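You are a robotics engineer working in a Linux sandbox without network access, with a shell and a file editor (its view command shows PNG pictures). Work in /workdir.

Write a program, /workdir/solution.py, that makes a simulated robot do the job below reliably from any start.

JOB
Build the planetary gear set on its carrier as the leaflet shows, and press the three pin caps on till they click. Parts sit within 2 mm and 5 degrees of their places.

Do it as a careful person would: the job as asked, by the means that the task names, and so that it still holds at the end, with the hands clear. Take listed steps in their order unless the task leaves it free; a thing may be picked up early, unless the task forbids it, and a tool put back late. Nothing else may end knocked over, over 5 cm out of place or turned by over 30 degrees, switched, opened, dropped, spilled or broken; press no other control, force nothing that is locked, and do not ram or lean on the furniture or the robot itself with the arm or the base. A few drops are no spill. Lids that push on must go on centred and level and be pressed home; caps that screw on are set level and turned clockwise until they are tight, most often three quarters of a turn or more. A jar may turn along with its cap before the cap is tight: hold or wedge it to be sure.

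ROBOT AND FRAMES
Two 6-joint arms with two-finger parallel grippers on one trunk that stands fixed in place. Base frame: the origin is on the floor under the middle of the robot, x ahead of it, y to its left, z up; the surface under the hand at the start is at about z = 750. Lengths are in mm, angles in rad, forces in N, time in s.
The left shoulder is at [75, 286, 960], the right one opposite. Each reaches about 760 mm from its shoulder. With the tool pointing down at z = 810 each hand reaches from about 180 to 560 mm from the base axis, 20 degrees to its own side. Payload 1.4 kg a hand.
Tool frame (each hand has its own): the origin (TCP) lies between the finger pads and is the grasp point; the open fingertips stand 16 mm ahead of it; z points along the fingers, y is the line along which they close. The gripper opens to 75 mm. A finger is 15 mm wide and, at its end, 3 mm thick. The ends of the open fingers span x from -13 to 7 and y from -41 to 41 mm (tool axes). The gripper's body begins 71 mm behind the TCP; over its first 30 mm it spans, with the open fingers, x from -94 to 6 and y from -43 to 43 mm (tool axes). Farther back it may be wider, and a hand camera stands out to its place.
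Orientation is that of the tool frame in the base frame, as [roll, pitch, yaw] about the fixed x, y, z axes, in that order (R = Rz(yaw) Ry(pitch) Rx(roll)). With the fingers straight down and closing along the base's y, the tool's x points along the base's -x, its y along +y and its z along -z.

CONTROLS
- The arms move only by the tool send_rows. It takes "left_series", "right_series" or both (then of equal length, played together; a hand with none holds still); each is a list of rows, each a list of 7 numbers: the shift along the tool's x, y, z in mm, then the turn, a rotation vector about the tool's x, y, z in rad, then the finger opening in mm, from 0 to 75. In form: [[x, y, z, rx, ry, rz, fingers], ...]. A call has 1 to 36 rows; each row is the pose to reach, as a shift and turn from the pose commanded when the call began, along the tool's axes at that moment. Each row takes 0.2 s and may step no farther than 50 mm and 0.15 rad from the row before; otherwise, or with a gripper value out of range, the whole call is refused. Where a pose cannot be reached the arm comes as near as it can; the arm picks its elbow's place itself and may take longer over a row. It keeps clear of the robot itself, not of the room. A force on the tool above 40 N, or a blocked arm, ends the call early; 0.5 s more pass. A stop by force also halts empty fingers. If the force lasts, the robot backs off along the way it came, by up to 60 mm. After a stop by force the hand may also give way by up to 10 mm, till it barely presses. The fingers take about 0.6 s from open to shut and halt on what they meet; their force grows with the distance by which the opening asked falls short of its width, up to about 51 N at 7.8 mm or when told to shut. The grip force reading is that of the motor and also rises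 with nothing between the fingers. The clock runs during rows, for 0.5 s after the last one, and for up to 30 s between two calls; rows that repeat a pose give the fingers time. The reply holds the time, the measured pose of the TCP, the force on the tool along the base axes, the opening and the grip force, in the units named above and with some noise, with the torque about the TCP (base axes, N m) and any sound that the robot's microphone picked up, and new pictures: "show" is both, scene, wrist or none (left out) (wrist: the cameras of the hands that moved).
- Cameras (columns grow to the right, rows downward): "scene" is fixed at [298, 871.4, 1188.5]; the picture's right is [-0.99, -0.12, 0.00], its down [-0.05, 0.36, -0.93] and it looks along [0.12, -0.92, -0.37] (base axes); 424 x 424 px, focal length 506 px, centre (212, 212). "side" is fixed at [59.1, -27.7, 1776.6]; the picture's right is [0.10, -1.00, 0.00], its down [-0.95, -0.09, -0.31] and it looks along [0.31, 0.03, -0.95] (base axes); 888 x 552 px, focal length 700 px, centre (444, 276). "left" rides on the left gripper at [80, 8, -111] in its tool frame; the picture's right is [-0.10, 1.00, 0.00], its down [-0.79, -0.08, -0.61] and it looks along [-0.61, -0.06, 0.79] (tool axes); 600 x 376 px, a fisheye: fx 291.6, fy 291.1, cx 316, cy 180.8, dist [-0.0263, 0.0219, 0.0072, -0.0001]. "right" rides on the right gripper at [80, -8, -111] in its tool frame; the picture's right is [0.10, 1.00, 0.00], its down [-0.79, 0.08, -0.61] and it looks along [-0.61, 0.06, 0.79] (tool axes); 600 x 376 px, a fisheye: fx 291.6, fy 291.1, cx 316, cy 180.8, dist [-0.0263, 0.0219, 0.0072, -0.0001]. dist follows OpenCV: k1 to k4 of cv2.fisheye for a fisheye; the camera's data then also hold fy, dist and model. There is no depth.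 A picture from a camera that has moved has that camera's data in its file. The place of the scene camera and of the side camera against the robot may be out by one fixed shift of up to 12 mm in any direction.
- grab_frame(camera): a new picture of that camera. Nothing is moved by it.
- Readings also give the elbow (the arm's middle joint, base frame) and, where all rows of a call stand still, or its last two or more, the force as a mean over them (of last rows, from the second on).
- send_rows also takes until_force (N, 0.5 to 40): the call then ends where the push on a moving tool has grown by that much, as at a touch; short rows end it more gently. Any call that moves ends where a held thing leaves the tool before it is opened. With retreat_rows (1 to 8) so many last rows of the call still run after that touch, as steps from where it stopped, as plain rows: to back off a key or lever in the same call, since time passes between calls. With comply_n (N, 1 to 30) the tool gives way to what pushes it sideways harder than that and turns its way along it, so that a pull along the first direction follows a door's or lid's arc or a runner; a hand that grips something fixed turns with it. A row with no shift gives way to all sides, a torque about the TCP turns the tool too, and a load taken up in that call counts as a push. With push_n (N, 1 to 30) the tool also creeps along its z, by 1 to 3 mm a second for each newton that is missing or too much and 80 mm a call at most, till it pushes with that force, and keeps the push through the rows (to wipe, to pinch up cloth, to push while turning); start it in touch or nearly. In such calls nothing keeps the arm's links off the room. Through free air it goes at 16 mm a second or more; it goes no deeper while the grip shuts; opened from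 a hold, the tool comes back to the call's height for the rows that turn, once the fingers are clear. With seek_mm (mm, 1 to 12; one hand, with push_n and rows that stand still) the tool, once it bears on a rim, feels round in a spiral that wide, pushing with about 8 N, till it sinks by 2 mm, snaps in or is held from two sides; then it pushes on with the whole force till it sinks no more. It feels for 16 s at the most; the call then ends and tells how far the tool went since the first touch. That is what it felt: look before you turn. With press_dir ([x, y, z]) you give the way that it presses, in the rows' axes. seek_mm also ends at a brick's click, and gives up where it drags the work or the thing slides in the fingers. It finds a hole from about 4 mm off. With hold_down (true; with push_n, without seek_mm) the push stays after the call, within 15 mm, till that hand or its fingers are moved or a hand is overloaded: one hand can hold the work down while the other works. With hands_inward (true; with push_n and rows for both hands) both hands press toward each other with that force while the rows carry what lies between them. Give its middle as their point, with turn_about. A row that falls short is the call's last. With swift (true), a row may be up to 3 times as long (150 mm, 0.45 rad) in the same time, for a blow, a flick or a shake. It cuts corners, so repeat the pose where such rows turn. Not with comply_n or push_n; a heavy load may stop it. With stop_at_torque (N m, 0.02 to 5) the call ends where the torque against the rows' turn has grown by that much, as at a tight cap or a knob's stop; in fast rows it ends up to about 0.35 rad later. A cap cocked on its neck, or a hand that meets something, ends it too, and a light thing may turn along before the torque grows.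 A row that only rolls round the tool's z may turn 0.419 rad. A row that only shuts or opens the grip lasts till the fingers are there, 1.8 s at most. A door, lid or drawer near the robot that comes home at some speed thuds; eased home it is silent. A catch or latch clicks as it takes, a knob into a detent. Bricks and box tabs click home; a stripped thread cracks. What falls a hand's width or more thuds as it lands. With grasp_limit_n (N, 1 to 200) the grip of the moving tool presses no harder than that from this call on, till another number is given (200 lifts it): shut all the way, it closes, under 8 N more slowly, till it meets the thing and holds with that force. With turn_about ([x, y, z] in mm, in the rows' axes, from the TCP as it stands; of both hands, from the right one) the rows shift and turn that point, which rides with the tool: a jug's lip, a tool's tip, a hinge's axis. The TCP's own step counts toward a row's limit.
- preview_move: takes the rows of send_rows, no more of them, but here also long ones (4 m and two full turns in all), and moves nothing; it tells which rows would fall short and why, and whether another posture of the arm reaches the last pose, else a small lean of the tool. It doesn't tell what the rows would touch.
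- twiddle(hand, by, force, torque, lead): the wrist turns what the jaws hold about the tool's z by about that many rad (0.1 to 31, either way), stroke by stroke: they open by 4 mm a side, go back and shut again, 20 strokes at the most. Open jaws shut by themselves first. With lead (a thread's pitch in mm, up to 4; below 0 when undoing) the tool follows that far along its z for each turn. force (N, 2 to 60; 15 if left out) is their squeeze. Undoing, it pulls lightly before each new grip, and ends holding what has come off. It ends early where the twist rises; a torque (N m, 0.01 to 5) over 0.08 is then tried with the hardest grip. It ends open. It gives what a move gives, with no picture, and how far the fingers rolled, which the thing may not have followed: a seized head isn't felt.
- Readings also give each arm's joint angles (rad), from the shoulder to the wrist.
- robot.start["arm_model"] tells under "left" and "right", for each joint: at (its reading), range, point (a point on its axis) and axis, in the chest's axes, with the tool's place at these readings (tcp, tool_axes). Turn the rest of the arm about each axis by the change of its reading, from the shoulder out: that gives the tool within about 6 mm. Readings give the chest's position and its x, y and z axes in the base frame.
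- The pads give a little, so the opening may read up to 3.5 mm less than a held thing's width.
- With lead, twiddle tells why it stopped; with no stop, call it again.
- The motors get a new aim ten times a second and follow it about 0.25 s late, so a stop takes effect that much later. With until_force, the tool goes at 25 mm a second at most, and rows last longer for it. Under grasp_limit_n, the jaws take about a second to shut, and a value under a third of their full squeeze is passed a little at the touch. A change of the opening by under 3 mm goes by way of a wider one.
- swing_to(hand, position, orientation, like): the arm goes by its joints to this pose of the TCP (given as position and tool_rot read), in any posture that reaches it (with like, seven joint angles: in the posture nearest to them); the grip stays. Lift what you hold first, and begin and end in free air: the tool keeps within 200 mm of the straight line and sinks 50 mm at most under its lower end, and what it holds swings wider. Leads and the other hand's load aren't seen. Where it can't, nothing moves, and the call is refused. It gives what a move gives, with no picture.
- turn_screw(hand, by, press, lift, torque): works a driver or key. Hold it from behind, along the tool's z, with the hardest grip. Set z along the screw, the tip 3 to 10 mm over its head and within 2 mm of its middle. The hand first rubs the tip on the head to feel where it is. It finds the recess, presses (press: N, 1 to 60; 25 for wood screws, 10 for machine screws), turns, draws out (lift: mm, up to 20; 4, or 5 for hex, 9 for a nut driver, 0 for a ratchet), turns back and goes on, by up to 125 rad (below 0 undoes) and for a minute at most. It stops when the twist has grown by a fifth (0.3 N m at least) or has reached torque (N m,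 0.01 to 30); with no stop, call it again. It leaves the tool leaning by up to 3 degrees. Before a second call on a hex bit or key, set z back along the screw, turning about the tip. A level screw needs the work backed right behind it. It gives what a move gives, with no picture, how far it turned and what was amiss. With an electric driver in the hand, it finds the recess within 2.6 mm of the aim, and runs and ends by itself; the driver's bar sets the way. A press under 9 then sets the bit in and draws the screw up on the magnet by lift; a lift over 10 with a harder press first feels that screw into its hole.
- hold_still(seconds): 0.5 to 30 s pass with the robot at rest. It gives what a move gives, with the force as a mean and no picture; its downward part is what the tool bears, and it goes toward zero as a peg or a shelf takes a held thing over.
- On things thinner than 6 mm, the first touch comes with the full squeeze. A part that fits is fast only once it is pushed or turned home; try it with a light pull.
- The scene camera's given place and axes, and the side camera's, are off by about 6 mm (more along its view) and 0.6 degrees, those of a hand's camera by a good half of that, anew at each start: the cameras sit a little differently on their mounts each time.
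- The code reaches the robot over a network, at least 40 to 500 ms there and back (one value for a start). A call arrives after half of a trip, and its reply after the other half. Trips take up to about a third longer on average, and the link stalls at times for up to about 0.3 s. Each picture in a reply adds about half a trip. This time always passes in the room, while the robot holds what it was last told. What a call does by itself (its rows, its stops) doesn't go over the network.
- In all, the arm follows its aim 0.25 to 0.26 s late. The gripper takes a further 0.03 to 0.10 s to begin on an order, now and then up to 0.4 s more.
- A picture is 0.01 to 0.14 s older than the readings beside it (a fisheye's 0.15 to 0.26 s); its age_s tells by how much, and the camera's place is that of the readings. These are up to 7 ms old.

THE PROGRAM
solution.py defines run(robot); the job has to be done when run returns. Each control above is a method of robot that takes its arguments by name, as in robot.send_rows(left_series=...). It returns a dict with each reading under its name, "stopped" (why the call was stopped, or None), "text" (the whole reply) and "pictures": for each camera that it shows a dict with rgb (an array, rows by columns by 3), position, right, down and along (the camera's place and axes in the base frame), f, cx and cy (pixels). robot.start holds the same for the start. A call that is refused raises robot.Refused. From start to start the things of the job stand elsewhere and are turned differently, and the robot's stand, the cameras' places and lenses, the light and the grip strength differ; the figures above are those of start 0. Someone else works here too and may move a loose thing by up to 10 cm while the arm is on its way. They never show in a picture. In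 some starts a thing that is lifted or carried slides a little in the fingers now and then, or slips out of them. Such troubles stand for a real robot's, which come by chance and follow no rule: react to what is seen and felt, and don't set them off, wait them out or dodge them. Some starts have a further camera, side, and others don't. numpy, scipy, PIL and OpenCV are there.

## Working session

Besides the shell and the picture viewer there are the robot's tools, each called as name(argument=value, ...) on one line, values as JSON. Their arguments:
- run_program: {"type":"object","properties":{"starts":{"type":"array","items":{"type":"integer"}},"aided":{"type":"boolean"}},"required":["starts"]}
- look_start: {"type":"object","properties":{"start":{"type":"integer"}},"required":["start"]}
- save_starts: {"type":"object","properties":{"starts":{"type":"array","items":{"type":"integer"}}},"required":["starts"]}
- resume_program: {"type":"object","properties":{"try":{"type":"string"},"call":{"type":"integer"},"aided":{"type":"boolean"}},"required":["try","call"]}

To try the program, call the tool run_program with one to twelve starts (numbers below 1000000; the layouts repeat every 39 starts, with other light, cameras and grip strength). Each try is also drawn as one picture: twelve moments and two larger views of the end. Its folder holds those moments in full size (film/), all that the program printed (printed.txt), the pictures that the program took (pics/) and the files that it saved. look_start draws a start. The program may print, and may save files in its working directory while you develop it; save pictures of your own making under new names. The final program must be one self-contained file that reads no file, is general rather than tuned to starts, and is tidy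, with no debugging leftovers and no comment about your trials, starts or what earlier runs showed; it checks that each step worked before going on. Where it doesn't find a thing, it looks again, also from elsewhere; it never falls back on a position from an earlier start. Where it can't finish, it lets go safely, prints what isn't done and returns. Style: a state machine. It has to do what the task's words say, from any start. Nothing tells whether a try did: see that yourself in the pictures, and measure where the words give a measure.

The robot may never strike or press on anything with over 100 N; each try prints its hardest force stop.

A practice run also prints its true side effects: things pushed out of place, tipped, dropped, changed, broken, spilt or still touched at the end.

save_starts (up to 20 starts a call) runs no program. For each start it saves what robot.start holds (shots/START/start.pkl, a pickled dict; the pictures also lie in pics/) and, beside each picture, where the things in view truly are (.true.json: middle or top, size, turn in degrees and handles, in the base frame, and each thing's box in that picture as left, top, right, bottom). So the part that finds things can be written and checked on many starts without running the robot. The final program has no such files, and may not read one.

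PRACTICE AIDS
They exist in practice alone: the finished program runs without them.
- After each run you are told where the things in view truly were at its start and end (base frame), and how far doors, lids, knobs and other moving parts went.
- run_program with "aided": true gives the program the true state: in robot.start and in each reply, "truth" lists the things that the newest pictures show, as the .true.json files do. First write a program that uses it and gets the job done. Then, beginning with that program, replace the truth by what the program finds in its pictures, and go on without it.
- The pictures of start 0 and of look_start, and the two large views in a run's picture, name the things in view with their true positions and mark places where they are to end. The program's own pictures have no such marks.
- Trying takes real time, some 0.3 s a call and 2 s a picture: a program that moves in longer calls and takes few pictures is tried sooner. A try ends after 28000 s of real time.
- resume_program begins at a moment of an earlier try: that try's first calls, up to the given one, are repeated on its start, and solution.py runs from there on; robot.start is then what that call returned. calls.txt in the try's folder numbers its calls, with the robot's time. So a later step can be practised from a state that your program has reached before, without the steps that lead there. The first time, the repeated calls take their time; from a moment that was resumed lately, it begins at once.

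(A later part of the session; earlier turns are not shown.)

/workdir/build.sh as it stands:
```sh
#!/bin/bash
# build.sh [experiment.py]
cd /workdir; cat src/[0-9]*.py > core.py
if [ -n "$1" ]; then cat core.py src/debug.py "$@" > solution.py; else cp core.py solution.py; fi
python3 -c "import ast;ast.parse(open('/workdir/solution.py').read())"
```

```bash
cd /workdir && cat src/50_arm.py src/55_scout.py
```

```text
# ---------------------------------------------------------------- an arm

class Setback(Exception):
    """A step did not work out; it may be tried again."""


class Arm:
    """One arm, moved by true poses: its readings corrected by the world's calibration."""

    def __init__(self, robot, hand, world):
        self.robot, self.hand, self.world = robot, hand, world
        self.chain = Chain(robot.start, hand)
        self.drift, self.free_force, self.sway_angle, self.clicks = np.zeros(6), 0.0, 0.0, 0
        self._note(robot.start)
        self.aim, self.order = self.reading, self.opening
        lens = robot.start["pictures"][hand]
        axes = Rotation.from_matrix(np.transpose([lens["right"], lens["down"], lens["along"]])).as_matrix()
        self.given_mount = world.mounts[hand] = inverse(self.reading) @ frame(axes, lens["position"])

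    def _note(self, reply):
        axes = Rotation.from_euler("xyz", reply[self.hand + "_tool_rot"]).as_matrix()
        self.reading = frame(axes, reply[self.hand + "_position"])
        self.angles = np.array(reply[self.hand + "_joint angles"])[Chain.JOINTS]
        self.opening = reply[self.hand + "_width"]
        self.force = np.array(reply[self.hand + "_contact_force"])
        self.clicks += any(word in str(reply.get("heard", "")) for word in ("snap", "click"))

    def effects(self, angles):
        """How the errors of joints, base and tool change the tool's pose."""
        pose, by_joints = self.chain.forward(angles)
        by_base = np.vstack([lever(pose[:3, 3] - self.chain.base)[0], np.eye(6)[3:]])
        return np.hstack([by_joints, by_base, np.kron(np.eye(2), pose[:3, :3])])

    def error(self, angles):
        return self.effects(angles) @ self.world.errors[self.hand] + self.drift

    @property
    def pose(self):
        return nudged(self.reading, self.error(self.angles))

    def angles_for(self, goal):
        """The joint readings at which the tool is truly at goal, or None."""
        angles = self.chain.solve(goal)
        for _ in range(2):
            if angles is not None:
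                angles = self.chain.solve(nudged(goal, -self.error(angles)), angles)
        return angles

    def slack(self, goal):
        return self.chain.slack(self.angles_for(goal))

    def reading_for(self, goal):
        angles = self.angles_for(goal)
        if angles is None:
            raise Setback("a pose is out of reach")
        return self.chain.forward(angles)[0]

    def send(self, aims, **options):
        """Play these commanded poses, one to a row, and return the last reply."""
        for first in range(0, len(aims), 36):
            batch = aims[first:first + 36]
            moves = [change_to(inverse(self.aim) @ aim, np.eye(4)) for aim in batch]
            reply = self.robot.send_rows(**{self.hand + "_series": [[*map(float, move), float(self.order)] for move in moves]},
                                         **options)
            self._note(reply)
            self.aim = batch[-1]
            if reply["stopped"] or "now the measured" in reply["text"] or "out of reach" in reply["text"]:
                self.aim = self.reading
                break
        return reply

    def line_to(self, aim, pace):
        change = change_to(aim, self.aim)
        count = int(max(length(change[:3]) / pace, length(change[3:]) / 0.1)) + 1
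        return [nudged(self.aim, change * k / count) for k in range(1, count + 1)]

    def move(self, goal, pace=20):
        """Go straight to a pose."""
        return self.send(self.line_to(self.reading_for(goal), pace))

    def shift(self, offset, pace=10, **options):
        """Go straight by an offset, keeping whatever the command leads the tool by."""
        return self.send(self.line_to(nudged(self.aim, np.r_[offset, 0, 0, 0]), pace), **options)

    def relax(self):
        """Take the load off whatever the tool bears on."""
        self.send(self.line_to(self.reading, 12))

    def wiggle(self, change, sway, twist=0.0, pivot=(0, 0, 0), rows=12):
        """Change the pose, swaying through the middle in ever new directions and twisting about an upright axis.

        That frees the joints from their friction and lets a part find its way in. The axis
        goes through the pivot, a point in the tool's frame.
        """
        aims = []
        for row in range(1, rows + 1):
            self.sway_angle += 17 * DEG
            aim = nudged(self.aim, change * row / rows)
            axis, aside = carry(aim, pivot), polar(sway * np.sin(row * np.pi / 3), self.sway_angle)
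            aims.append(upright(axis + aside, twist * np.sin(2 * np.pi * row / rows)) @ frame(at=-axis) @ aim)
        if self.send(aims)["stopped"]:
            raise Setback("the hand was stopped")

    def descend(self, goal, push=4.0, free=0.0, sway=2.0, twist=0.0, pivot=(0, 0, 0)):
        """Wiggle down to goal, or until the tool bears on something with push newtons.

        Down to the height free over goal it steers; below, the sides are left to what guides
        it. Returns the height over goal at which it ends.
        """
        wanted, lag = self.reading_for(goal), 0.0
        while True:
            miss = change_to(wanted, self.reading)
            height, load = -miss[2], self.force[2] - self.free_force
            if height < 0.8 or lag > 13 + push or (lag > 3 and load > push):
                return height
            steering = height > free + 0.5 and lag < 5
            change = miss * (0.7 if steering else 0.0)
            change[2] = -np.clip(height - free if steering and height > free + 2.5 else height, 2.5, 7.0)
            self.wiggle(change, sway, twist, pivot)
            lag = max(0.0, lag - change[2] - (wanted[2, 3] + height - self.reading[2, 3]))
            if steering and lag < 2:
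                self.free_force += 0.4 * (self.force[2] - self.free_force)
            note("descend", change_to(self.reading, wanted)[:3], change_to(self.reading, wanted)[3:] / DEG, "lead", change_to(self.aim, self.reading)[:3], "lag %.1f" % lag, self.force, "%.1f" % self.free_force)

    def travel(self, goal, height, pace=35):
        """Go to a pose by way of the given height, swinging by the joints up there."""
        if length(self.aim[:3, 3] - self.reading[:3, 3]) > 12:
            self.relax()
        self.drift = np.zeros(6)
        start = self.pose
        stops = [self.angles_for(raised(pose, max(0.0, height - pose[2, 3]))) for pose in (start, goal)]
        stops = [self.chain.solve(self.aim, self.angles), *stops, self.angles_for(goal)]
        if any(angles is None for angles in stops):
            raise Setback("the way is out of reach")
        aims = []
        for leg, (a, b) in enumerate(zip(stops, stops[1:])):
            ends = [self.chain.forward(angles)[0] for angles in (a, b)]
            fine = [self.chain.forward(a + (b - a) * t)[0] if leg == 1 else nudged(ends[0], t * change_to(ends[1], ends[0]))
                    for t in np.linspace(0, 1, 61)]
            if leg == 1:
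                floor = np.linspace(ends[0][2, 3], ends[1][2, 3], 61)
                fine = [raised(pose, max(0.0, z - pose[2, 3])) for pose, z in zip(fine, floor)]
            steps = np.array([change_to(q, p) for p, q in zip(fine, fine[1:])])
            cost = np.r_[0, np.cumsum(np.maximum(length(steps[:, :3]) / pace, length(steps[:, 3:]) / 0.1))]
            if cost[-1] > 0.02:
                marks = np.linspace(0, cost[-1], int(cost[-1]) + 2)[1:]
                aims += [fine[min(k, 60)] for k in np.searchsorted(cost, marks - 1e-9)]
        reply = self.send(aims or [self.aim])
        if reply["stopped"] or length(self.pose[:3, 3] - goal[:3, 3]) > 25:
            raise Setback("the arm did not get there")
        self.free_force = self.force[2]

    def grip(self, opening, **options):
        self.order = float(np.clip(opening, 0, FULL_OPEN))
        return self.send([self.aim] * 2, **options)

    def look(self):
        """A new picture, and the shot that its sightings go into."""
        return self.view_of(self.send([self.aim], show="wrist")["pictures"][self.hand])

    def view_of(self, picture):
        axes = Rotation.from_matrix(np.transpose([picture["right"], picture["down"], picture["along"]])).as_matrix()
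        self.reading = frame(axes, picture["position"]) @ inverse(self.given_mount)
        shot = Shot(self.hand, self.reading, self.effects(self.angles))
        return View(picture, self.pose, self.world.mounts[self.hand], self.opening), shot


# ---------------------------------------------------------------- looking around

def viewpoint(arm, eye, heading, lean):
    axes = tool_axes(heading, lean)
    return frame(axes, eye - axes @ arm.world.mounts[arm.hand][:3, 3])


def vantage(arm, target, distance, askew=0.0, leans=range(0, 41, 5)):
    """The tool pose with the steepest view of a point that the arm can reach, or None."""
    out = target - arm.chain.base
    heading = np.arctan2(out[1], out[0]) + askew
    for lean in np.array(leans) * DEG:
        slant = lean + 23 * DEG
        pose = viewpoint(arm, target - distance * polar(np.sin(slant), heading, -np.cos(slant)), heading, lean)
        pose = raised(pose, max(0.0, SAFE_HEIGHT - 15 - pose[2, 3]))
        if min(arm.slack(pose), arm.slack(raised(pose, max(0.0, SAFE_HEIGHT - pose[2, 3])))) > 0.08:
            return pose
    return None


def top_view(view):
    """The top view of the piece of table that a view shows best."""
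    height = view.eye[2] - TABLE
    ahead = unit(view.camera[:2, 2])
    return TopView(view, view.eye[:2] + 0.65 * height * ahead, int(min(0.95 * height, 240)))


def track_carrier(view, carrier, blockers=(), reach=8):
    spread = spread_of(4, 3, 1 * DEG, 1.5 * DEG)
    return fit_shape(view, carrier.shape, carrier.pose, spread, reach, blockers)


def learn_from(arm, view, shot):
    """Adjust map and calibration to a new shot, and take its drift as the arm's."""
    world = arm.world
    world.shots.append(shot)
    world.adjust()
    if any(part.trusted for part, _, _ in shot.sights):
        arm.drift = shot.drift
    view.tool = arm.pose


def observe(arm):
    """Take a picture and bring the map up to date with it. Returns the parts that it shows."""
    world = arm.world
    view, shot = arm.look()
    top, carrier, shown = top_view(view), world.of_kind(CARRIER)[0], []
    fit = track_carrier(view, carrier)
    items = []
    if fit.good(0.5, 0.3):
        world.add_sight(shot, view, carrier, fit.pose)
        items.append((carrier.shape, fit.pose, "%.2f" % fit.support))
    for kind, fit in detect(top, KINDS[1:]):
        if length(fit.pose[:2, 3] - carrier.place) < 80:
            continue
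        items.append((kind, fit.pose, "%s %.2f" % (kind.name[:3], fit.support)))
        gate = 5 + 0.035 * length(fit.pose[:3, 3] - view.eye)
        part = next((p for p in world.of_kind(kind) if length(p.place - fit.pose[:2, 3]) < gate), None)
        if part is None:
            part = Part(kind, upright([*fit.pose[:2, 3], TABLE], yaw_of(fit.pose)))
            world.parts.append(part)
        else:
            part.trusted = True
        world.add_sight(shot, view, part, fit.pose)
        shown.append(part)
    keep("observe", view, *items)
    for part in world.standing():
        weight = min(2.0, (280 / length(part.pose[:3, 3] - view.eye)) ** 2)
        if part in shown:
            part.belief = min(part.belief + weight, 4.0)
        elif part is not carrier and top.would_show(part):
            part.belief -= 0.6 * weight
            part.present = part.belief > 0
    learn_from(arm, view, shot)
    world.mat.note(view, top.cues)
    return shown


def calibrate_arm(arm, carrier):
    """View the carrier from several sides, finding it first if need be. Returns it."""
    world, offsets, sightings = arm.world, [], 0
    views = [(330, 0, 0)] + list(CALIBRATION_VIEWS) + [(330, 30, 0), (330, -30, 0), (300, 0, 20)]
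    for index, (distance, askew, lean) in enumerate(views):
        if sightings > len(CALIBRATION_VIEWS):
            break
        target = carrier.pose[:3, 3] if carrier else WORKPLACE + polar(60.0 * (index > 0), 2.4 * index)
        pose = vantage(arm, target, distance if sightings else 330, askew * DEG, range(lean, 41, 5))
        if pose is None:
            continue
        arm.travel(pose, SAFE_HEIGHT + 30)
        view, shot = arm.look()
        fingers = fit_fingers(view)
        if fingers.support > 0.55:
            offsets.append((inverse(view.tool) @ fingers.pose)[:3, 3])
        found = detect(TopView(view, target[:2], 130 if sightings else 200), [CARRIER])
        note("calib", arm.hand, index, [(f.pose[:3, 3], f.support) for _, f in found], fingers.support)
        keep("calib", view, *[(CARRIER, f.pose, "%.2f" % f.support) for _, f in found])
        for _, fit in found[:1]:
            if carrier is None:
                carrier = Part(CARRIER, upright([*fit.pose[:2, 3], rest_height(CARRIER)], yaw_of(fit.pose)), 9, trusted=True)
                world.parts.append(carrier)
            world.add_sight(shot, view, carrier, fit.pose)
            learn_from(arm, view, shot)
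            sightings += 1
    if sightings < 2:
        raise Setback("the carrier is not in sight")
    if offsets:
        world.mounts[arm.hand] = inverse(frame(at=np.median(offsets, 0))) @ arm.given_mount
        world.adjust()
        note("mount", arm.hand, np.median(offsets, 0), np.std(offsets, 0), len(offsets))
    return carrier


def survey_side(arm, round_=0):
    """Observe the arm's half of the table; each round looks from other places."""
    shift = polar(45.0 * (round_ > 0), 2.4 * round_, -12.0 * round_)
    arm.order = FULL_OPEN
    for line, y in enumerate(SURVEY_LINES[arm.hand]):
        for x, lean in SURVEY_ROWS[::1 if line % 2 else -1]:
            pose = viewpoint(arm, shift + [x, y, 1000], 0, lean * DEG)
            if arm.slack(pose) > 0.05 and clear_of_stand(arm, pose):
                arm.travel(pose, SAFE_HEIGHT)
                observe(arm)
```

```bash
cd /workdir && cat src/60_plan.py src/70_handle.py
```

```text
# ---------------------------------------------------------------- choosing a grip

LEANS = np.array([0, 10, -10, 20, -20, 30, 40, 50]) * DEG
STAND_FRONT, STAND_TOP = 165.0, 858.0      # the robot keeps its hands this far from the slab under its arms
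CARRY_HEIGHT = 852.0                       # nothing on the table reaches so high
OPEN_HAND = hand_points(FULL_OPEN)
HANDOVER = np.array([320.0, 20.0])         # a place that both arms reach well
STOP_COST = 3.0
FINGER_ROOM = 5.0                          # gap on either side of a part between open fingers


@dataclass(frozen=True)
class Grip:
    """A way of standing the hand over an upright part."""
    kind: Kind
    lean: float
    heading: float
    side: int = 0           # on which side of the tool the axis of a part gripped aside lies
    cost: float = 0.0

    def pose(self, part_pose):
        """The tool's pose; the part's axis crosses the pads where they reach lowest."""
        hold, axes = self.kind.hold, tool_axes(self.heading, self.lean)
        overlap = min(3.0, 0.75 * (self.kind.height - hold.tips))
        slope, way = abs(np.tan(self.lean)) + 1e-6, 1 if self.lean >= 0 else -1
        ahead = way * np.clip(overlap * (1 / slope - slope) / 2, 0, 7)
        corner = carry(upright(part_pose[:3, 3], self.heading), [-ahead, -self.side * hold.aside, hold.tips])
        return frame(axes, corner - axes @ (FINGERTIP * [way, 1, 1]))

    @property
    def carry_height(self):
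        """The tool's height at which both it and the part clear everything."""
        return max(SAFE_HEIGHT, CARRY_HEIGHT + self.pose(np.eye(4))[2, 3])


def crowding(world, points, obstacles):
    """A cost for hand points that come close to parts, to the stand or to anything else on the table."""
    gaps = [solid.clearance(carry(inverse(part.pose), points)) for part in obstacles for solid in part.shape.solids]
    gaps.append(max(-2.0, world.mat.clearance(points)))
    return float(np.sum(np.maximum(0, 1 - np.array(gaps) / 7) ** 2) * 4 + 50 * (min(gaps[:-1], default=1) < 0.5))


def clear_of_stand(arm, pose):
    points = carry(arm.reading_for(raised(pose, -6)), OPEN_HAND)
    return np.maximum(points[:, 0] - STAND_FRONT, points[:, 2] - STAND_TOP).min() > 0


def grips_at(arm, kind, part_pose, lean, side, headings, obstacles):
    """The grips at a place that the arm can reach, the roomiest first."""
    points = hand_points(kind.hold.width + 2 * FINGER_ROOM)
    near = [part for part in obstacles if length(part.place - part_pose[:2, 3]) < part.kind.radius + 170]
    out = part_pose[:3, 3] - arm.chain.base
    grips = []
    for heading in headings:
        askew = abs(wrapped(heading - np.arctan2(out[1], out[0])))
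        if askew < 105 * DEG:
            grip = Grip(kind, lean, heading, side)
            cost = crowding(arm.world, carry(grip.pose(part_pose), points), near) + 0.3 * askew ** 2
            grips.append(replace(grip, cost=cost))
    for grip in sorted(grips, key=lambda grip: grip.cost):
        pose = grip.pose(part_pose)
        if (grip.cost < 40 and arm.slack(pose) > 0.1 and clear_of_stand(arm, pose)
                and arm.slack(raised(pose, grip.carry_height + 12 - pose[2, 3])) > 0.04):
            yield grip


@dataclass
class Route:
    """How one arm takes a part from where it is to a goal: its seat, or a stop on the table."""
    arm: Arm
    pick: Grip
    put: Grip
    goal: np.ndarray
    cost: float

    @property
    def final(self):
        return self.goal[2, 3] > TABLE + 1


def plan_route(arms, part, goal):
    """The best route of one of the arms for a part to the goal pose, or None."""
    kind, final, best = part.kind, goal[2, 3] > TABLE + 1, None
    around = np.arange(0, 360, 10) * DEG
    turned = final and kind is SPIDER
    for lean, arm, side in product(LEANS, arms, (-1, 1) if kind.hold.aside else (0,)):
        awkward = (lean / ((15 if final else 25) * DEG)) ** 2 + (lean < 0)
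        if best and best.cost < awkward:
            continue
        obstacles = [other for other in arm.world.standing() if other is not part and other.belief > 1]
        for pick in islice(grips_at(arm, kind, part.pose, lean, side, around, obstacles), 12 if turned else 1):
            headings = pick.heading + yaw_of(goal) - yaw_of(part.pose) + np.arange(3) * 2 * np.pi / 3 if turned else around
            for put in islice(grips_at(arm, kind, goal, lean, side, headings, obstacles), 1):
                cost = awkward + pick.cost + put.cost
                if not best or cost < best.cost:
                    best = Route(arm, pick, put, goal, cost)
    return best


def free_spots(world, kind, near):
    """Poses on the table where a part can be set down with room around it, the handiest first."""
    places = np.stack(np.meshgrid(np.arange(260.0, 500, 12), np.arange(-300.0, 400, 12)), -1).reshape(-1, 2)
    gaps = [length(places - part.place) - part.kind.radius - 20 * (part.kind is CARRIER) for part in world.standing()]
    room = np.min(gaps + [world.mat.at(world.mat.room, places)], 0) - kind.radius
    score = np.where(room > 14, np.minimum(room, 40) - length(places - near) / 8, -np.inf)
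    while np.isfinite(score.max()):
        place = places[score.argmax()]
        yield upright([*place, TABLE])
        score[length(places - place) < 70] = -np.inf


def plan(arms, part, seat):
    """The route straight to the seat or, where that is awkward, to a stop on the way."""
    world = arms[0].world
    world.mat.refresh(world.standing())
    direct = plan_route(arms, part, seat)
    if direct and (part.handed or direct.cost < STOP_COST + 1):
        return direct
    for spot in islice(free_spots(world, part.kind, HANDOVER), 6):
        first = plan_route(arms, part, spot)
        second = first and plan_route(arms, replace(part, pose=spot), seat)
        if second:
            return direct if direct and direct.cost < first.cost + STOP_COST + second.cost else first
    return direct


# ---------------------------------------------------------------- handling a part

SEATED = 4.0                # a part that stops this near its seat is on it
SNAP_LIMIT = 32.0           # the hardest push on a cap
SEARCH = ((0, 0), (0, 0), (1.2, 0), (-1.2, 0), (0.5, 0.9), (-0.5, -0.9), (2.4, 0), (-2.4, 0), (1.2, -0.9), (-1.2, 0.9))


@dataclass
class Load:
    """A part in the fingers."""
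    arm: Arm
    kind: Kind
    grip: Grip
    held: np.ndarray        # its pose in the tool's frame

    def still_there(self):
        return abs(self.arm.opening - self.kind.hold.width + 1) < 3.5

    def check(self):
        if not self.still_there():
            raise Setback(f"the {self.kind.name} is not in the fingers")

    def tool_for(self, grip, pose, height=0.0, turn=0.0):
        """The tool's pose that brings the part to this height over a pose."""
        heading = grip.heading + turn
        if self.kind is SPIDER and pose[2, 3] > TABLE + 1:
            heading -= wrapped(yaw_of(frame(tool_axes(grip.heading, grip.lean)) @ self.held) - yaw_of(pose), 2 * np.pi / 3)
        axes = tool_axes(heading, grip.lean)
        return frame(axes, pose[:3, 3] + height * UP - axes @ self.held[:3, 3])

    def measure(self, carrier=None):
        """See how the part lies in the fingers and, in the same picture, where the hand is over the carrier."""
        self.check()
        view, _ = self.arm.look()
        fit = fit_shape(view, self.kind, view.tool @ self.held, spread_of(2, 0.8, 1 * DEG, 2 * DEG), 6)
        items = [(self.kind, fit.pose, "%.2f" % fit.support)]
        moved = change_to(inverse(view.tool) @ fit.pose, self.held)
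        note("held", moved[:3], moved[3:] / DEG, "%.2f %.2f" % (fit.support, fit.seen))
        if fit.support > 0.35:
            self.held = inverse(view.tool) @ fit.pose
        if carrier:
            fit = track_carrier(view, carrier, [(view.tool @ self.held, self.kind.solids)])
            items.append((carrier.shape, fit.pose, "%.2f" % fit.support))
            note("carrier", change_to(fit.pose, carrier.pose)[:3], change_to(fit.pose, carrier.pose)[3:] / DEG, "%.2f %.2f" % (fit.support, fit.seen))
            if fit.good(0.3, 0.1):
                self.arm.drift = self.arm.drift + change_to(carrier.pose @ inverse(fit.pose) @ view.tool, view.tool)
        keep("held " + self.kind.name, view, *items)

    def release(self):
        self.arm.relax()
        self.arm.grip(self.kind.hold.width + 8)


def pick_up(arm, grip, part):
    kind = part.kind
    arm.order = kind.hold.width + 2 * FINGER_ROOM
    hover = kind.height - kind.hold.tips + 17
    arm.travel(raised(grip.pose(part.pose), hover), SAFE_HEIGHT)
    view, _ = arm.look()
    fit = fit_shape(view, kind, part.pose, spread_of(4, 1.0, 0.5 * DEG, 3 * DEG), 10)
    keep("pre " + kind.name, view, (kind, fit.pose, "%.2f" % fit.support))
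    note("pregrasp", kind.name, change_to(fit.pose, part.pose)[:3], "%.2f %.2f" % (fit.support, fit.seen))
    if fit.support < 0.22:
        raise Setback(f"the {kind.name} is no longer there")
    seen = upright([*fit.pose[:2, 3], TABLE], yaw_of(fit.pose))
    goal = grip.pose(seen)
    if kind is WASHER:
        left = arm.descend(raised(goal, -6), push=2.5, free=9, sway=1.2) - 6
        note("table touched at %.2f" % left)
    elif arm.descend(goal, sway=1.5) > 4:
        raise Setback(f"the fingers met something on their way round the {kind.name}")
    held = inverse(arm.pose) @ seen
    arm.grip(0)
    held[1, 3] = grip.side * kind.hold.aside
    if kind is RING:
        held[0, 3] = (inverse(goal) @ seen)[0, 3]
    note("gripped", arm.opening, change_to(arm.pose, goal)[:3], "held", held[:3, 3])
    return Load(arm, kind, grip, held)


def set_down(load, grip, spot):
    """Stand the part on the table. Returns its pose."""
    arm = load.arm
    arm.travel(load.tool_for(grip, spot, 18), grip.carry_height)
    load.measure()
    arm.descend(load.tool_for(grip, spot, -6), push=2.5, free=9, sway=1.2)
    load.check()
    pose = arm.pose @ load.held
    load.release()
    return upright([*pose[:2, 3], TABLE], yaw_of(pose))


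def insert(load, grip, carrier, step):
    """Lower the part onto its seat; where it meets something on the way, lift it and try a little aside."""
    arm, kind = load.arm, load.kind
    seat, block = carrier.pose @ upright(step.seat), step.entry - step.seat[2]
    arm.travel(load.tool_for(grip, seat, block + 19), grip.carry_height)
    load.measure(carrier)
    arm.descend(load.tool_for(grip, seat, block + 8))
    pitch = 2 * np.pi / kind.folds if kind in (PLANET, RING) else 0.0
    for attempt, (ahead, aside) in enumerate(SEARCH):
        load.measure(carrier)
        target = frame(seat[:3, :3], carry(upright(seat[:3, 3], grip.heading), [ahead, aside, 0]))
        goal = load.tool_for(grip, target, -3, wrapped(0.38 * pitch * attempt, pitch or 1))
        if attempt:
            lead = change_to(arm.aim, arm.reading) * [1, 1, 0, 1, 1, 1]
            arm.send(arm.line_to(nudged(arm.reading_for(raised(goal, block + 12)), lead), 6))
        twist = 0.25 * pitch + (1.5 * DEG if kind is SPIDER and block < 18 else 0)
        block = arm.descend(goal, 3.5 + 0.5 * attempt, block + 4, 2.5, twist, load.held[:3, 3]) - 3
        say("  lowered to %.1f" % block, change_to(arm.pose, raised(goal, 3))[:3], arm.force)
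        load.check()
        if block < SEATED:
            return
    raise Setback(f"the {kind.name} does not go in")


def press(arm, clicks):
    """Push down until a cap clicks. Returns whether it did."""
    for _ in range(22):
        if arm.clicks > clicks or arm.force[2] - arm.free_force > SNAP_LIMIT:
            break
        if arm.shift(-4 * UP, 2)["stopped"]:
            break
        note("press", arm.pose[:3, 3], arm.force)
    return arm.clicks > clicks


def press_with_fingertips(arm, grip, seat):
    """Push on a seated cap's top with the shut fingers. Returns whether it clicked."""
    top = raised(grip.pose(seat), CAP.height - CAP.hold.tips)
    arm.move(raised(top, 18), 8)
    arm.grip(0)
    clicks = arm.clicks
    return arm.descend(raised(top, -4), free=9) > 1 and press(arm, clicks)
```

```bash
cd /workdir && cat src/80_job.py src/debug.py dev_run.py show.py lib.py
```

```text
# ---------------------------------------------------------------- the job

WORKPLACE = np.array([420.0, 65.0, TABLE + DISC_HEIGHT])      # where the hands first look for the carrier
CALIBRATION_VIEWS = ((260, 0, 0), (240, 50, 0), (240, -50, 0), (250, 20, 30), (250, -20, 25))   # distance, askew, lean
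SURVEY_ROWS = ((150, 0), (255, 0), (350, 8), (395, 25))       # the camera's x and the hand's lean
SURVEY_LINES = {"left": (60, 240, 420), "right": (0, -160, -330)}
PATIENCE = 10               # setbacks borne in one step


class Job:
    """The state machine: each state is a method that returns the next one."""

    def __init__(self, robot):
        self.robot, self.world = robot, World()
        self.arms = [Arm(robot, hand, self.world) for hand in HANDS]
        self.parked, self.steps, self.setbacks, self.searches = [], list(LEAFLET), 0, 0
        self.carrier = self.part = self.route = self.load = self.lost_at = None

    def run(self, state):
        while state:
            try:
                checkpoint(self, state)
                state = state()
            except (Setback, self.robot.Refused) as trouble:
                print("Setback:", trouble); note("SETBACK", trouble)
                self.setbacks += 1
                state = self.recover if self.setbacks < PATIENCE else self.give_up if self.setbacks < PATIENCE + 3 else None

    @property
    def seat(self):
        return self.carrier.pose @ upright(self.steps[0].seat)

    def park(self, arm):
        if arm not in self.parked:
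            side = 1 if arm.hand == "left" else -1
            arm.travel(frame(tool_axes(side * 30 * DEG, 10 * DEG), [280, side * 420, 1000]), SAFE_HEIGHT)
            self.parked.append(arm)

    def use(self, arm):
        """Clear the way for this arm."""
        for other in self.arms:
            if other is not arm:
                self.park(other)
        self.parked = [other for other in self.parked if other is not arm]
        return arm

    def look_at(self, arm, target, distance, askew=0.0):
        """Observe a point from above, if the arm can. Returns the parts that it saw."""
        pose = vantage(arm, target, distance, askew)
        if pose is None:
            return []
        self.use(arm).travel(pose, SAFE_HEIGHT)
        arm.order = FULL_OPEN
        return observe(arm)

    # ------------------------------------------------------------ states

    def calibrate(self):
        for arm in self.arms:
            self.carrier = calibrate_arm(self.use(arm), self.carrier)
            survey_side(arm)
        for p in sorted(self.world.standing(), key=lambda p: p.kind.name): note("map", p.kind.name, p.pose[:3, 3], "%.1f" % p.belief)
        return self.choose

    def choose(self):
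        """Settle on the part for the next step."""
        if not self.steps:
            return self.finish
        for self.part in self.world.of_kind(self.steps[0].kind):
            self.route = plan(self.arms, self.part, self.seat)
            if self.route:
                return self.inspect
        return self.search

    def search(self):
        """Look for a missing part: first round where it was last, then all over the table."""
        kind = self.steps[0].kind
        self.searches += 1
        say("SEARCH", kind.name, self.lost_at)
        if self.searches > 4:
            return self.give_up
        if self.lost_at is not None:
            target, self.lost_at = np.array([*self.lost_at, TABLE]), None
            arm = min(self.arms, key=lambda arm: length(target - arm.chain.base))
            for distance, askew in ((300, 0), (260, 45), (260, -45)):
                if any(part.kind is kind for part in self.look_at(arm, target, distance, askew * DEG)):
                    break
        else:
            for arm in self.arms:
                survey_side(self.use(arm), self.searches)
        return self.choose

    def inspect(self):
        """Make sure from close by that the part is what and where the map says."""
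        part, arm = self.part, self.route.arm
        for askew in (0, 35):
            if part in self.look_at(arm, part.pose[:3, 3], 215, askew * DEG):
                self.route = plan(self.arms, part, self.seat)
                if self.route:
                    return self.pick
        say("not confirmed", part.kind.name, part.place, "%.1f" % part.belief)
        part.present, self.lost_at = False, part.place
        return self.choose

    def pick(self):
        r = self.route
        say("STEP", 15 - len(self.steps), self.part.kind.name, self.part.place, r.arm.hand, "lean %.0f pick %.0f put %.0f" % (r.pick.lean / DEG, r.pick.heading / DEG, r.put.heading / DEG), "cost %.1f" % r.cost, "" if r.final else "via %s" % r.goal[:2, 3])
        arm = self.use(self.route.arm)
        self.load = pick_up(arm, self.route.pick, self.part)
        self.load.check()
        self.part.present = False
        arm.relax()
        arm.shift(22 * UP, 6)
        self.load.measure()
        return self.place if self.route.final else self.hand_over

    def hand_over(self):
        pose = set_down(self.load, self.route.put, self.route.goal)
        self.world.parts.append(Part(self.load.kind, pose, belief=5, handed=True))
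        self.load = None
        return self.choose

    def place(self):
        load, arm, step = self.load, self.load.arm, self.steps[0]
        clicks = arm.clicks
        insert(load, self.route.put, self.carrier, step)
        clicked = step.kind is CAP and press(arm, clicks)
        load.release()
        self.load = None
        arm.shift((step.entry - step.seat[2] + 20) * UP, 8)
        if step.kind is CAP and not clicked and not press_with_fingertips(arm, self.route.put, self.seat):
            say("NO CLICK")
        return self.check

    def check(self):
        step, arm = self.steps[0], self.route.arm
        self.carrier.build_on(step)
        view, _ = arm.look()
        fit = track_carrier(view, self.carrier)
        keep("after " + step.kind.name, view, (self.carrier.shape, fit.pose, "%.2f" % fit.support))
        self.steps.pop(0)
        self.setbacks = self.searches = 0
        return self.choose

    def recover(self):
        """Get a hand that still holds its part rid of it, and begin the step anew."""
        load = self.load
        if load and load.still_there():
            load.arm.relax()
            for spot in islice(free_spots(self.world, load.kind, self.part.place), 12):
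                for grip in grips_at(load.arm, load.kind, spot, load.grip.lean, load.grip.side, np.arange(0, 360, 10) * DEG, self.world.standing()):
                    self.route = Route(load.arm, load.grip, grip, spot, 0)
                    return self.hand_over
        if load:
            self.lost_at, self.load = load.arm.pose[:2, 3], None
            load.release()
        return self.choose if self.carrier else self.calibrate

    def give_up(self):
        print("Not done:", ", ".join(step.kind.name for step in self.steps))
        if self.load:
            self.load.release()
            self.load = None
        return self.finish

    def finish(self):
        for arm in self.arms:
            self.park(arm)


def run(robot):
    job = Job(robot)
    job.run(job.calibrate)


# ---- development hooks
import pickle, time, io, os
LOG = []
np.set_printoptions(precision=2, suppress=True, linewidth=170)
class Spy:
    def __init__(s, r): s.r = r; s.start = r.start; s.Refused = r.Refused; s.n = 0
    def __getattr__(s, name):
        f = getattr(s.r, name)
        def call(**kw):
            o = f(**kw); s.n += 1
            LOG.append(dict(name=name, kw=kw, o=o, n=s.n))
            extra = [l for l in o.get('text', '').split('\n') if not l.startswith(('time:', 'left_', 'right_', 'chest', 'left joints', 'right joints')) and l.strip()]
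            if extra: print('   [%d]' % s.n, {k: v for k, v in kw.items() if 'series' not in k}, ' | '.join(extra)[:500])
            return o
        return call
def _names():
    g = globals(); d = {id(v): k for k, v in g.items() if isinstance(v, (type, Kind)) and k[0] != '_' and getattr(v, '__module__', __name__) == __name__}
    d.update({id(s): ('step', i) for i, s in enumerate(LEAFLET)}); return d
def dump(obj, path):
    names = _names()
    class P(pickle.Pickler):
        def persistent_id(s, o):
            if isinstance(o, Spy): return 'ROBOT'
            return names.get(id(o))
    with open(path, 'wb') as f: P(f, 2).dump(obj)
def load(path, robot=None):
    class U(pickle.Unpickler):
        def persistent_load(s, k):
            if k == 'ROBOT': return robot
            if isinstance(k, tuple): return LEAFLET[k[1]]
            return globals()[k]
    return U(open(path, 'rb')).load()
VIEWS = []
def keep(tag, view, *items):
    """Remember a view with the shapes fitted in it."""
    VIEWS.append(dict(tag=tag, lens=view.lens, tool=view.tool.copy(), mount=view.mount, opening=view.opening, items=list(items), n=LOG[-1]['n'] if LOG else 0))
def save(**kw): dump(dict(LOG=LOG, VIEWS=VIEWS, **kw), 'log.pkl')
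NOTES = []
def note(*a, show=False):
    t = ' '.join(str(x) for x in a); t = '%d %s' % (LOG[-1]['n'] if LOG else 0, t)
    with open('notes.txt', 'a') as f: f.write(t + '\n')
    if show: print(t)
def say(*a): note(*a, show=True)
CK = None
def checkpoint(job, state):
    note('STATE', state.__name__)
    if state.__name__ in ('choose', 'place'): dump((job, state.__name__), 'ck_%d.pkl' % job.robot.n)
def run(robot):
    robot = Spy(robot); t = time.time()
    try:
        if CK:
            job, name = load(CK, robot); robot.n = int(CK.split('_')[-1][:-4]); job.run(getattr(job, name))
        else:
            job = Job(robot); job.run(job.calibrate)
    finally:
        save(start=robot.start); print('left to do', len(job.steps), 'real %.0f' % (time.time() - t))
#!/usr/bin/env python3
# show.py run [tag-substring|n:a-b] [scale] [raw]
import sys;sys.path.insert(0,'/workdir')
from lib import *
def views(run):
    D=load(glob.glob(f'/workdir/runs/{run}*/log.pkl')[0]) if '/' not in run else load(run+'/log.pkl')
    for v in D['VIEWS']: v['view']=View(v['lens'],v['tool'],v['mount'],v['opening'])
    return D
if __name__=='__main__':
    a=sys.argv;V=views(a[1])['VIEWS'];sel=a[2] if len(a)>2 else ''
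    if sel.startswith('n:'):
        rs=[list(map(int,r.split('-'))) for r in sel[2:].split(',')];V=[v for v in V if any(r[0]<=v['n']<=r[-1] for r in rs)]
    else: V=[v for v in V if sel in v['tag']]
    sc=int(a[3]) if len(a)>3 else 2;crop=(180,20,450,260) if 'full' not in a else (0,0,600,270)
    ims=[]
    for v in V[:12]:
        im=draw(v['view'],[] if 'raw' in a else v['items'],sc,crop=crop);cv2.putText(im,'%d %s'%(v['n'],v['tag']),(3,14),0,.5,(0,255,255));ims.append(im)
    print(len(V));mont(ims,'/workdir/v/a.png',cols=max(1,min(len(ims),1700//ims[0].shape[1])))
import glob,pickle,json,time,sys
from mont import mont
_src=''.join(open(f).read() for f in sorted(glob.glob('/workdir/src/[0-9]*.py')))
open('/workdir/core.py','w').write(_src)
from core import *
exec(open('/workdir/src/debug.py').read())
np.set_printoptions(precision=2,suppress=True,linewidth=170)
NAMES={'pinion washer':WASHER,'needle bearing':BEARING,'planet pinion':PLANET,'sun pinion':SUN,'ring gear':RING,'carrier spider':SPIDER,'pin cap':CAP,'planet carrier':CARRIER}
def truth(s):
    th={}
    for f in glob.glob(f'/workdir/shots/{s%39}/pics/*.true.json'):
        for t in json.load(open(f))['things']:
            if t['name'] in NAMES: th[(t['name'],tuple(t['centre']))]=(NAMES[t['name']],np.array(t['centre']),t['yaw'],t['tilt'])
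    return list(th.values())
def rawview(o,h):
    j=o['pictures'][h];T=frame(Rotation.from_euler('xyz',o[h+'_tool_rot']).as_matrix(),o[h+'_position'])
    C=frame(Rotation.from_matrix(np.array([j['right'],j['down'],j['along']]).T).as_matrix(),j['position'])
    return View(j,T,inverse(T)@C,o[h+'_width'])
def draw(view,items,scale=2,gamma=.65,crop=None):
    im=np.clip(255*(view.rgb[...,::-1]/255)**gamma,0,255).astype(np.uint8)
    im=cv2.resize(im,None,fx=scale,fy=scale,interpolation=cv2.INTER_CUBIC)
    for it in items:
        shape,pose=it[:2];txt=it[2] if len(it)>2 else ''
        p=trace_edges(view,shape.edges,shape.solids,pose)[0]
        for u in view.project(carry(pose,p)):
            u=np.round((u+.5)*scale-.5).astype(int);cv2.circle(im,tuple(map(int,u)),1 if scale>3 else 0,(255,0,255),-1)
        u=view.project(pose[:3,3])*scale
        if txt: cv2.putText(im,txt,(int(u[0])+12,int(u[1])),0,.4,(0,255,255))
    if crop: im=im[crop[1]*scale:crop[3]*scale,crop[0]*scale:crop[2]*scale]
    return np.ascontiguousarray(im)
class Fake:
    def __init__(s,st): s.start=st
def replay(run):
    D=pickle.load(open(f'runs/{run}/log.pkl','rb'));W=World();A={h:Arm(Fake(D['start']),h,W) for h in HANDS}
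    def view(h,i):
        o=D['LOG'][i]['o'];A[h]._note(o);return A[h].view_of(o['pictures'][h])
    return D,W,A,view
```

```bash
cd /workdir && ./build.sh dev_run.py && cat dev_run.py | head -3 && wc solution.py
```

```text
def run(robot):
    robot = Spy(robot); t = time.time()
    try:
 1528  8645 71005 solution.py
```

run_program(starts=[0])

```text
start 0: the program ran to its end; ended at 1357 s after 620 calls; force stops 0; side effects: none; picture: runs/014_start0/film.png
truly, at the start (base frame, mm): pinion washer middle [392.0, -83.0, 751.0], turned -99.0 degrees; needle bearing middle [504.0, -131.0, 760.0], turned -38.0 degrees; planet pinion middle [560.0, -246.0, 760.0], turned -79.0 degrees; pinion washer middle [463.0, -180.0, 751.0], turned -120.0 degrees; needle bearing middle [204.0, -126.0, 760.0], turned -5.0 degrees; planet pinion middle [211.0, -218.0, 760.0], turned -166.0 degrees; pinion washer middle [326.0, -234.0, 751.0], turned -86.0 degrees; needle bearing middle [500.0, 2.0, 760.0], turned 76.0 degrees; planet pinion middle [256.0, -78.0, 760.0], turned -106.0 degrees; sun pinion middle [239.0, 54.0, 773.0], turned -108.0 degrees; ring gear middle [416.0, 252.0, 759.0], turned 133.0 degrees; carrier spider middle [247.0, 291.0, 758.0], turned 2.0 degrees; pin cap middle [388.0, -160.0, 755.0], turned 136.0 degrees; pin cap middle [307.0, 70.0, 755.0], turned -159.0 degrees; pin cap middle [287.0, 125.0, 755.0], turned -6.0 degrees; planet carrier middle [395.0, 65.0, 786.0], turned -90.0 degrees
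truly, at the end (base frame, mm): pinion washer middle [422.0, 84.0, 781.0], turned -78.0 degrees; needle bearing middle [422.0, 84.0, 792.0], turned -12.0 degrees; planet pinion middle [366.0, 79.0, 792.0], turned -100.0 degrees; pinion washer middle [397.0, 33.0, 781.0], turned -67.0 degrees; needle bearing middle [365.0, 79.0, 792.0], turned 1.0 degrees; planet pinion middle [397.0, 33.0, 792.0], turned 113.0 degrees; pinion washer middle [365.0, 80.0, 781.0], turned -31.0 degrees; needle bearing middle [397.0, 33.0, 792.0], turned 82.0 degrees; planet pinion middle [421.0, 84.0, 792.0], turned -47.0 degrees; sun pinion middle [395.0, 65.0, 805.0], turned -95.0 degrees; ring gear middle [395.0, 63.0, 789.0], turned 64.0 degrees; carrier spider middle [247.0, 291.0, 758.0], turned 2.0 degrees; pin cap middle [388.0, -160.0, 755.0], turned 136.0 degrees; pin cap middle [307.0, 70.0, 755.0], turned -159.0 degrees; pin cap middle [287.0, 125.0, 755.0], turned -6.0 degrees; red plug middle [260.0, -412.0, 758.0], turned 0.0 degrees
aring [ 511.31 -125.03] right lean 20 pick 20 put 50 cost 2.3 
212   lowered to -2.3 [ 2.33  1.13 -2.24] [-3.1 -3.1  0.4]
   [218] {} left hand out of reach, approached as far as the arm can: row 21 (row 21: the arm would meet the robot's body; short by 8.0 mm and 0.017 rad)
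219 STEP 4 bearing [ 211.85 -122.42] left lean 0 pick 330 put 330 cost 0.1 
245   lowered to -1.4 [ 1.68  0.23 -1.32] [ 1.5 -0.4  3.4]
252 STEP 5 bearing [506.15   8.19] right lean 20 pick 50 put 60 cost 2.1 
277   lowered to -2.4 [ 0.97  2.44 -2.29] [-2.7 -2.7  2.7]
284 STEP 6 sun [244.08  57.29] left lean 0 pick 310 put 310 cost 0.0 
307   lowered to -1.1 [ 0.69 -0.94 -1.05] [-1.9  1.1  4.1]
313 STEP 7 planet [262.87 -74.6 ] left lean 0 pick 300 put 10 cost 0.2 
338   lowered to -1.8 [ 0.73 -1.15 -1.82] [-1.2  0.8  3.6]
345 STEP 8 planet [ 569.46 -239.96] right lean 20 pick 10 put 340 cost 2.3 
365   lowered to 21.7 [ 2.63  0.26 21.82] [1.2 2.9 3.3]
374   lowered to 1.3 [ 0.07 -0.42  1.32] [0.  0.1 4.8]
380 STEP 9 planet [ 219.7  -214.74] right lean 0 pick 30 put 300 cost 2.4 
402   lowered to 19.8 [-0.09  2.67 20.01] [0.6 1.3 3.4]
412   lowered to 0.4 [1.4  1.   0.54] [-0.5 -1.5  3.3]
419 STEP 10 ring [418.98 257.31] left lean 0 pick 350 put 290 cost 0.2 
438   lowered to 20.9 [ 1.14  0.08 20.95] [-1.2  0.2  0.6]
442   lowered to 21.2 [ 2.59  1.02 21.24] [-0.1  0.8  2.6]
446   lowered to 21.0 [ 0.55  1.89 20.98] [-1.4  1.8  1.1]
450   lowered to 21.2 [ 1.04  0.77 21.17] [-1.6  1.3  1.9]
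459   lowered to -0.9 [-1.77  2.49 -0.93] [-0.8  0.6  1.6]
463 SEARCH spider None
   [472] {} left hand out of reach, approached as far as the arm can: row 7 (row 7: the arm would meet the robot's body; short by 18.0 mm and 0.0 rad)
   [509] {} right hand out of reach, approached as far as the arm can: row 5 (row 5: the arm would meet the robot's body; short by 27.0 mm and 0.0 rad)
Setback: the arm did not get there
514 not confirmed spider [239.91 298.34] -0.7
514 SEARCH spider [239.91 298.34]
   [519] {} left hand out of reach, approached as far as the arm can: row 7 (row 7: the arm would meet the robot's body; short by 1.0 mm and 0.052 rad)
520 SEARCH spider None
565 SEARCH spider None
   [614] {} right hand out of reach, approached as far as the arm can: row 4 (row 4: the arm would meet the robot's body; short by 31.0 mm and 0.0 rad)
Setback: the arm did not get there
619 not confirmed spider [239.9 292.5] 0.0
619 SEARCH spider [239.9 292.5]
Not done: spider, cap, cap, cap
left to do 4 real 1716
```

View /workdir/runs/014_start0/film.png

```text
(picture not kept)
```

```bash
cd /workdir && head -c 5000 runs/014_start0/printed.txt; grep -E "map|mount|calib" runs/014_start0/notes.txt
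```

```text
72 STEP 0 washer [398.56 -78.84] right lean 20 pick 30 put 50 cost 4.7 
93   lowered to 22.5 [ 0.43  1.26 22.54] [0.4 0.4 6.5]
98   lowered to 23.6 [ 0.05  0.38 23.74] [-0.7 -0.9  4.3]
104   lowered to 23.0 [-0.66  0.16 23.  ] [-4.5 -3.6  5.3]
115   lowered to 0.8 [-0.05  1.72  0.82] [-1.1 -1.2  5.2]
121 STEP 1 washer [ 334.52 -229.55] right lean 10 pick 60 put 110 cost 3.9 
146   lowered to 0.5 [ 1.01 -0.57  0.55] [1.5 2.2 3.3]
152 STEP 2 washer [ 470.81 -174.82] right lean 10 pick 20 put 80 cost 3.5 
173   lowered to 22.1 [ 0.16  0.48 22.19] [-0.1  0.8  4.5]
182   lowered to 0.8 [0.05 0.19 0.86] [2.5 2.7 5.4]
188 STEP 3 bearing [ 511.31 -125.03] right lean 20 pick 20 put 50 cost 2.3 
212   lowered to -2.3 [ 2.33  1.13 -2.24] [-3.1 -3.1  0.4]
   [218] {} left hand out of reach, approached as far as the arm can: row 21 (row 21: the arm would meet the robot's body; short by 8.0 mm and 0.017 rad)
219 STEP 4 bearing [ 211.85 -122.42] left lean 0 pick 330 put 330 cost 0.1 
245   lowered to -1.4 [ 1.68  0.23 -1.32] [ 1.5 -0.4  3.4]
252 STEP 5 bearing [506.15   8.19] right lean 20 pick 50 put 60 cost 2.1 
277   lowered to -2.4 [ 0.97  2.44 -2.29] [-2.7 -2.7  2.7]
284 STEP 6 sun [244.08  57.29] left lean 0 pick 310 put 310 cost 0.0 
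307   lowered to -1.1 [ 0.69 -0.94 -1.05] [-1.9  1.1  4.1]
313 STEP 7 planet [262.87 -74.6 ] left lean 0 pick 300 put 10 cost 0.2 
338   lowered to -1.8 [ 0.73 -1.15 -1.82] [-1.2  0.8  3.6]
345 STEP 8 planet [ 569.46 -239.96] right lean 20 pick 10 put 340 cost 2.3 
365   lowered to 21.7 [ 2.63  0.26 21.82] [1.2 2.9 3.3]
374   lowered to 1.3 [ 0.07 -0.42  1.32] [0.  0.1 4.8]
380 STEP 9 planet [ 219.7  -214.74] right lean 0 pick 30 put 300 cost 2.4 
402   lowered to 19.8 [-0.09  2.67 20.01] [0.6 1.3 3.4]
412   lowered to 0.4 [1.4  1.   0.54] [-0.5 -1.5  3.3]
419 STEP 10 ring [418.98 257.31] left lean 0 pick 350 put 290 cost 0.2 
438   lowered to 20.9 [ 1.14  0.08 20.95] [-1.2  0.2  0.6]
442   lowered to 21.2 [ 2.59  1.02 21.24] [-0.1  0.8  2.6]
446   lowered to 21.0 [ 0.55  1.89 20.98] [-1.4  1.8  1.1]
450   lowered to 21.2 [ 1.04  0.77 21.17] [-1.6  1.3  1.9]
459   lowered to -0.9 [-1.77  2.49 -0.93] [-0.8  0.6  1.6]
463 SEARCH spider None
   [472] {} left hand out of reach, approached as far as the arm can: row 7 (row 7: the arm would meet the robot's body; short by 18.0 mm and 0.0 rad)
   [509] {} right hand out of reach, approached as far as the arm can: row 5 (row 5: the arm would meet the robot's body; short by 27.0 mm and 0.0 rad)
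Setback: the arm did not get there
514 not confirmed spider [239.91 298.34] -0.7
514 SEARCH spider [239.91 298.34]
   [519] {} left hand out of reach, approached as far as the arm can: row 7 (row 7: the arm would meet the robot's body; short by 1.0 mm and 0.052 rad)
520 SEARCH spider None
565 SEARCH spider None
   [614] {} right hand out of reach, approached as far as the arm can: row 4 (row 4: the arm would meet the robot's body; short by 31.0 mm and 0.0 rad)
Setback: the arm did not get there
619 not confirmed spider [239.9 292.5] 0.0
619 SEARCH spider [239.9 292.5]
Not done: spider, cap, cap, cap
left to do 4 real 1716
0 STATE calibrate
3 calib left 0 [(array([394.54,  67.99, 777.26]), 0.6547085201793722)] 0.6842105263157895
5 calib left 1 [(array([398.57,  64.69, 779.98]), 0.6345291479820628)] 0.6447368421052632
7 calib left 2 [(array([400.34,  67.16, 779.39]), 0.5736961451247166)] 0.6578947368421053
9 calib left 3 [(array([398.91,  64.49, 780.34]), 0.5759637188208617)] 0.7763157894736842
11 calib left 4 [(array([400.68,  63.88, 779.03]), 0.6271186440677966)] 0.7368421052631579
13 calib left 5 [(array([398.7 ,  63.41, 779.18]), 0.6009280742459396)] 0.6973684210526315
13 mount left [-1.76  0.14  0.94] [0.09 0.05 0.23] 6
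40 calib right 0 [(array([399.45,  53.97, 776.03]), 0.764172335600907)] 0.7368421052631579
42 calib right 1 [(array([401.21,  70.51, 780.66]), 0.7165532879818595)] 0.7105263157894737
44 calib right 2 [(array([398.69,  72.59, 779.86]), 0.6869158878504673)] 0.631578947368421
46 calib right 3 [(array([401.41,  71.27, 780.66]), 0.7256235827664399)] 0.7631578947368421
48 calib right 4 [(array([402.58,  73.02, 778.93]), 0.750599520383693)] 0.7894736842105263
50 calib right 5 [(array([402.13,  72.24, 780.58]), 0.8047058823529412)] 0.7763157894736842
50 mount right [-2.82 -0.74  0.08] [0.2  0.08 0.2 ] 6
70 map bearing [ 511.17 -125.32  750.  ] 4.0
70 map bearing [505.78   8.08 750.  ] 3.7
70 map bearing [ 211.57 -122.47  750.  ] 3.7
70 map cap [ 394.97 -155.31  750.  ] 3.6
70 map cap [512.61   6.65 750.  ] 1.0
70 map cap [290.86 128.4  750.  ] 4.0
70 map cap [312.35  74.35 750.  ] 3.2
70 map cap [ 216.54 -133.46  750.  ] 0.5
70 map cap [275.34 289.74 750.  ] 0.1
70 map cap [399.03 202.43 750.  ] 0.1
70 map cap [327.7 -52.8 750. ] 0.2
70 map cap [264.52  72.08 750.  ] 0.2
70 map cap [ 516.75 -122.98  750.  ] 3.7
70 map cap [264.31 -83.45 750.  ] 0.3
70 map cap [ 270.82 -417.2   750.  ] 0.6
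70 map cap [ 311.44 -416.42  750.  ] 0.8
70 map cap [ 156.71 -517.72  750.  ] 0.8
70 map carrier [399.94  69.75 780.  ] 9.0
70 map planet [262.61 -74.61 750.  ] 4.0
70 map planet [ 218.97 -214.59  750.  ] 2.8
70 map planet [255.47  77.23 750.  ] 0.6
70 map planet [606.9   17.49 750.  ] 0.5
70 map planet [ 569.21 -240.04  750.  ] 2.2
70 map ring [418.7  257.08 750.  ] 3.6
70 map sun [243.87  57.44 750.  ] 4.0
70 map washer [398.56 -78.86 750.58] 3.6
70 map washer [ 334.42 -229.58  750.73] 2.1
70 map washer [ 471.24 -174.97  750.  ] 0.8
```

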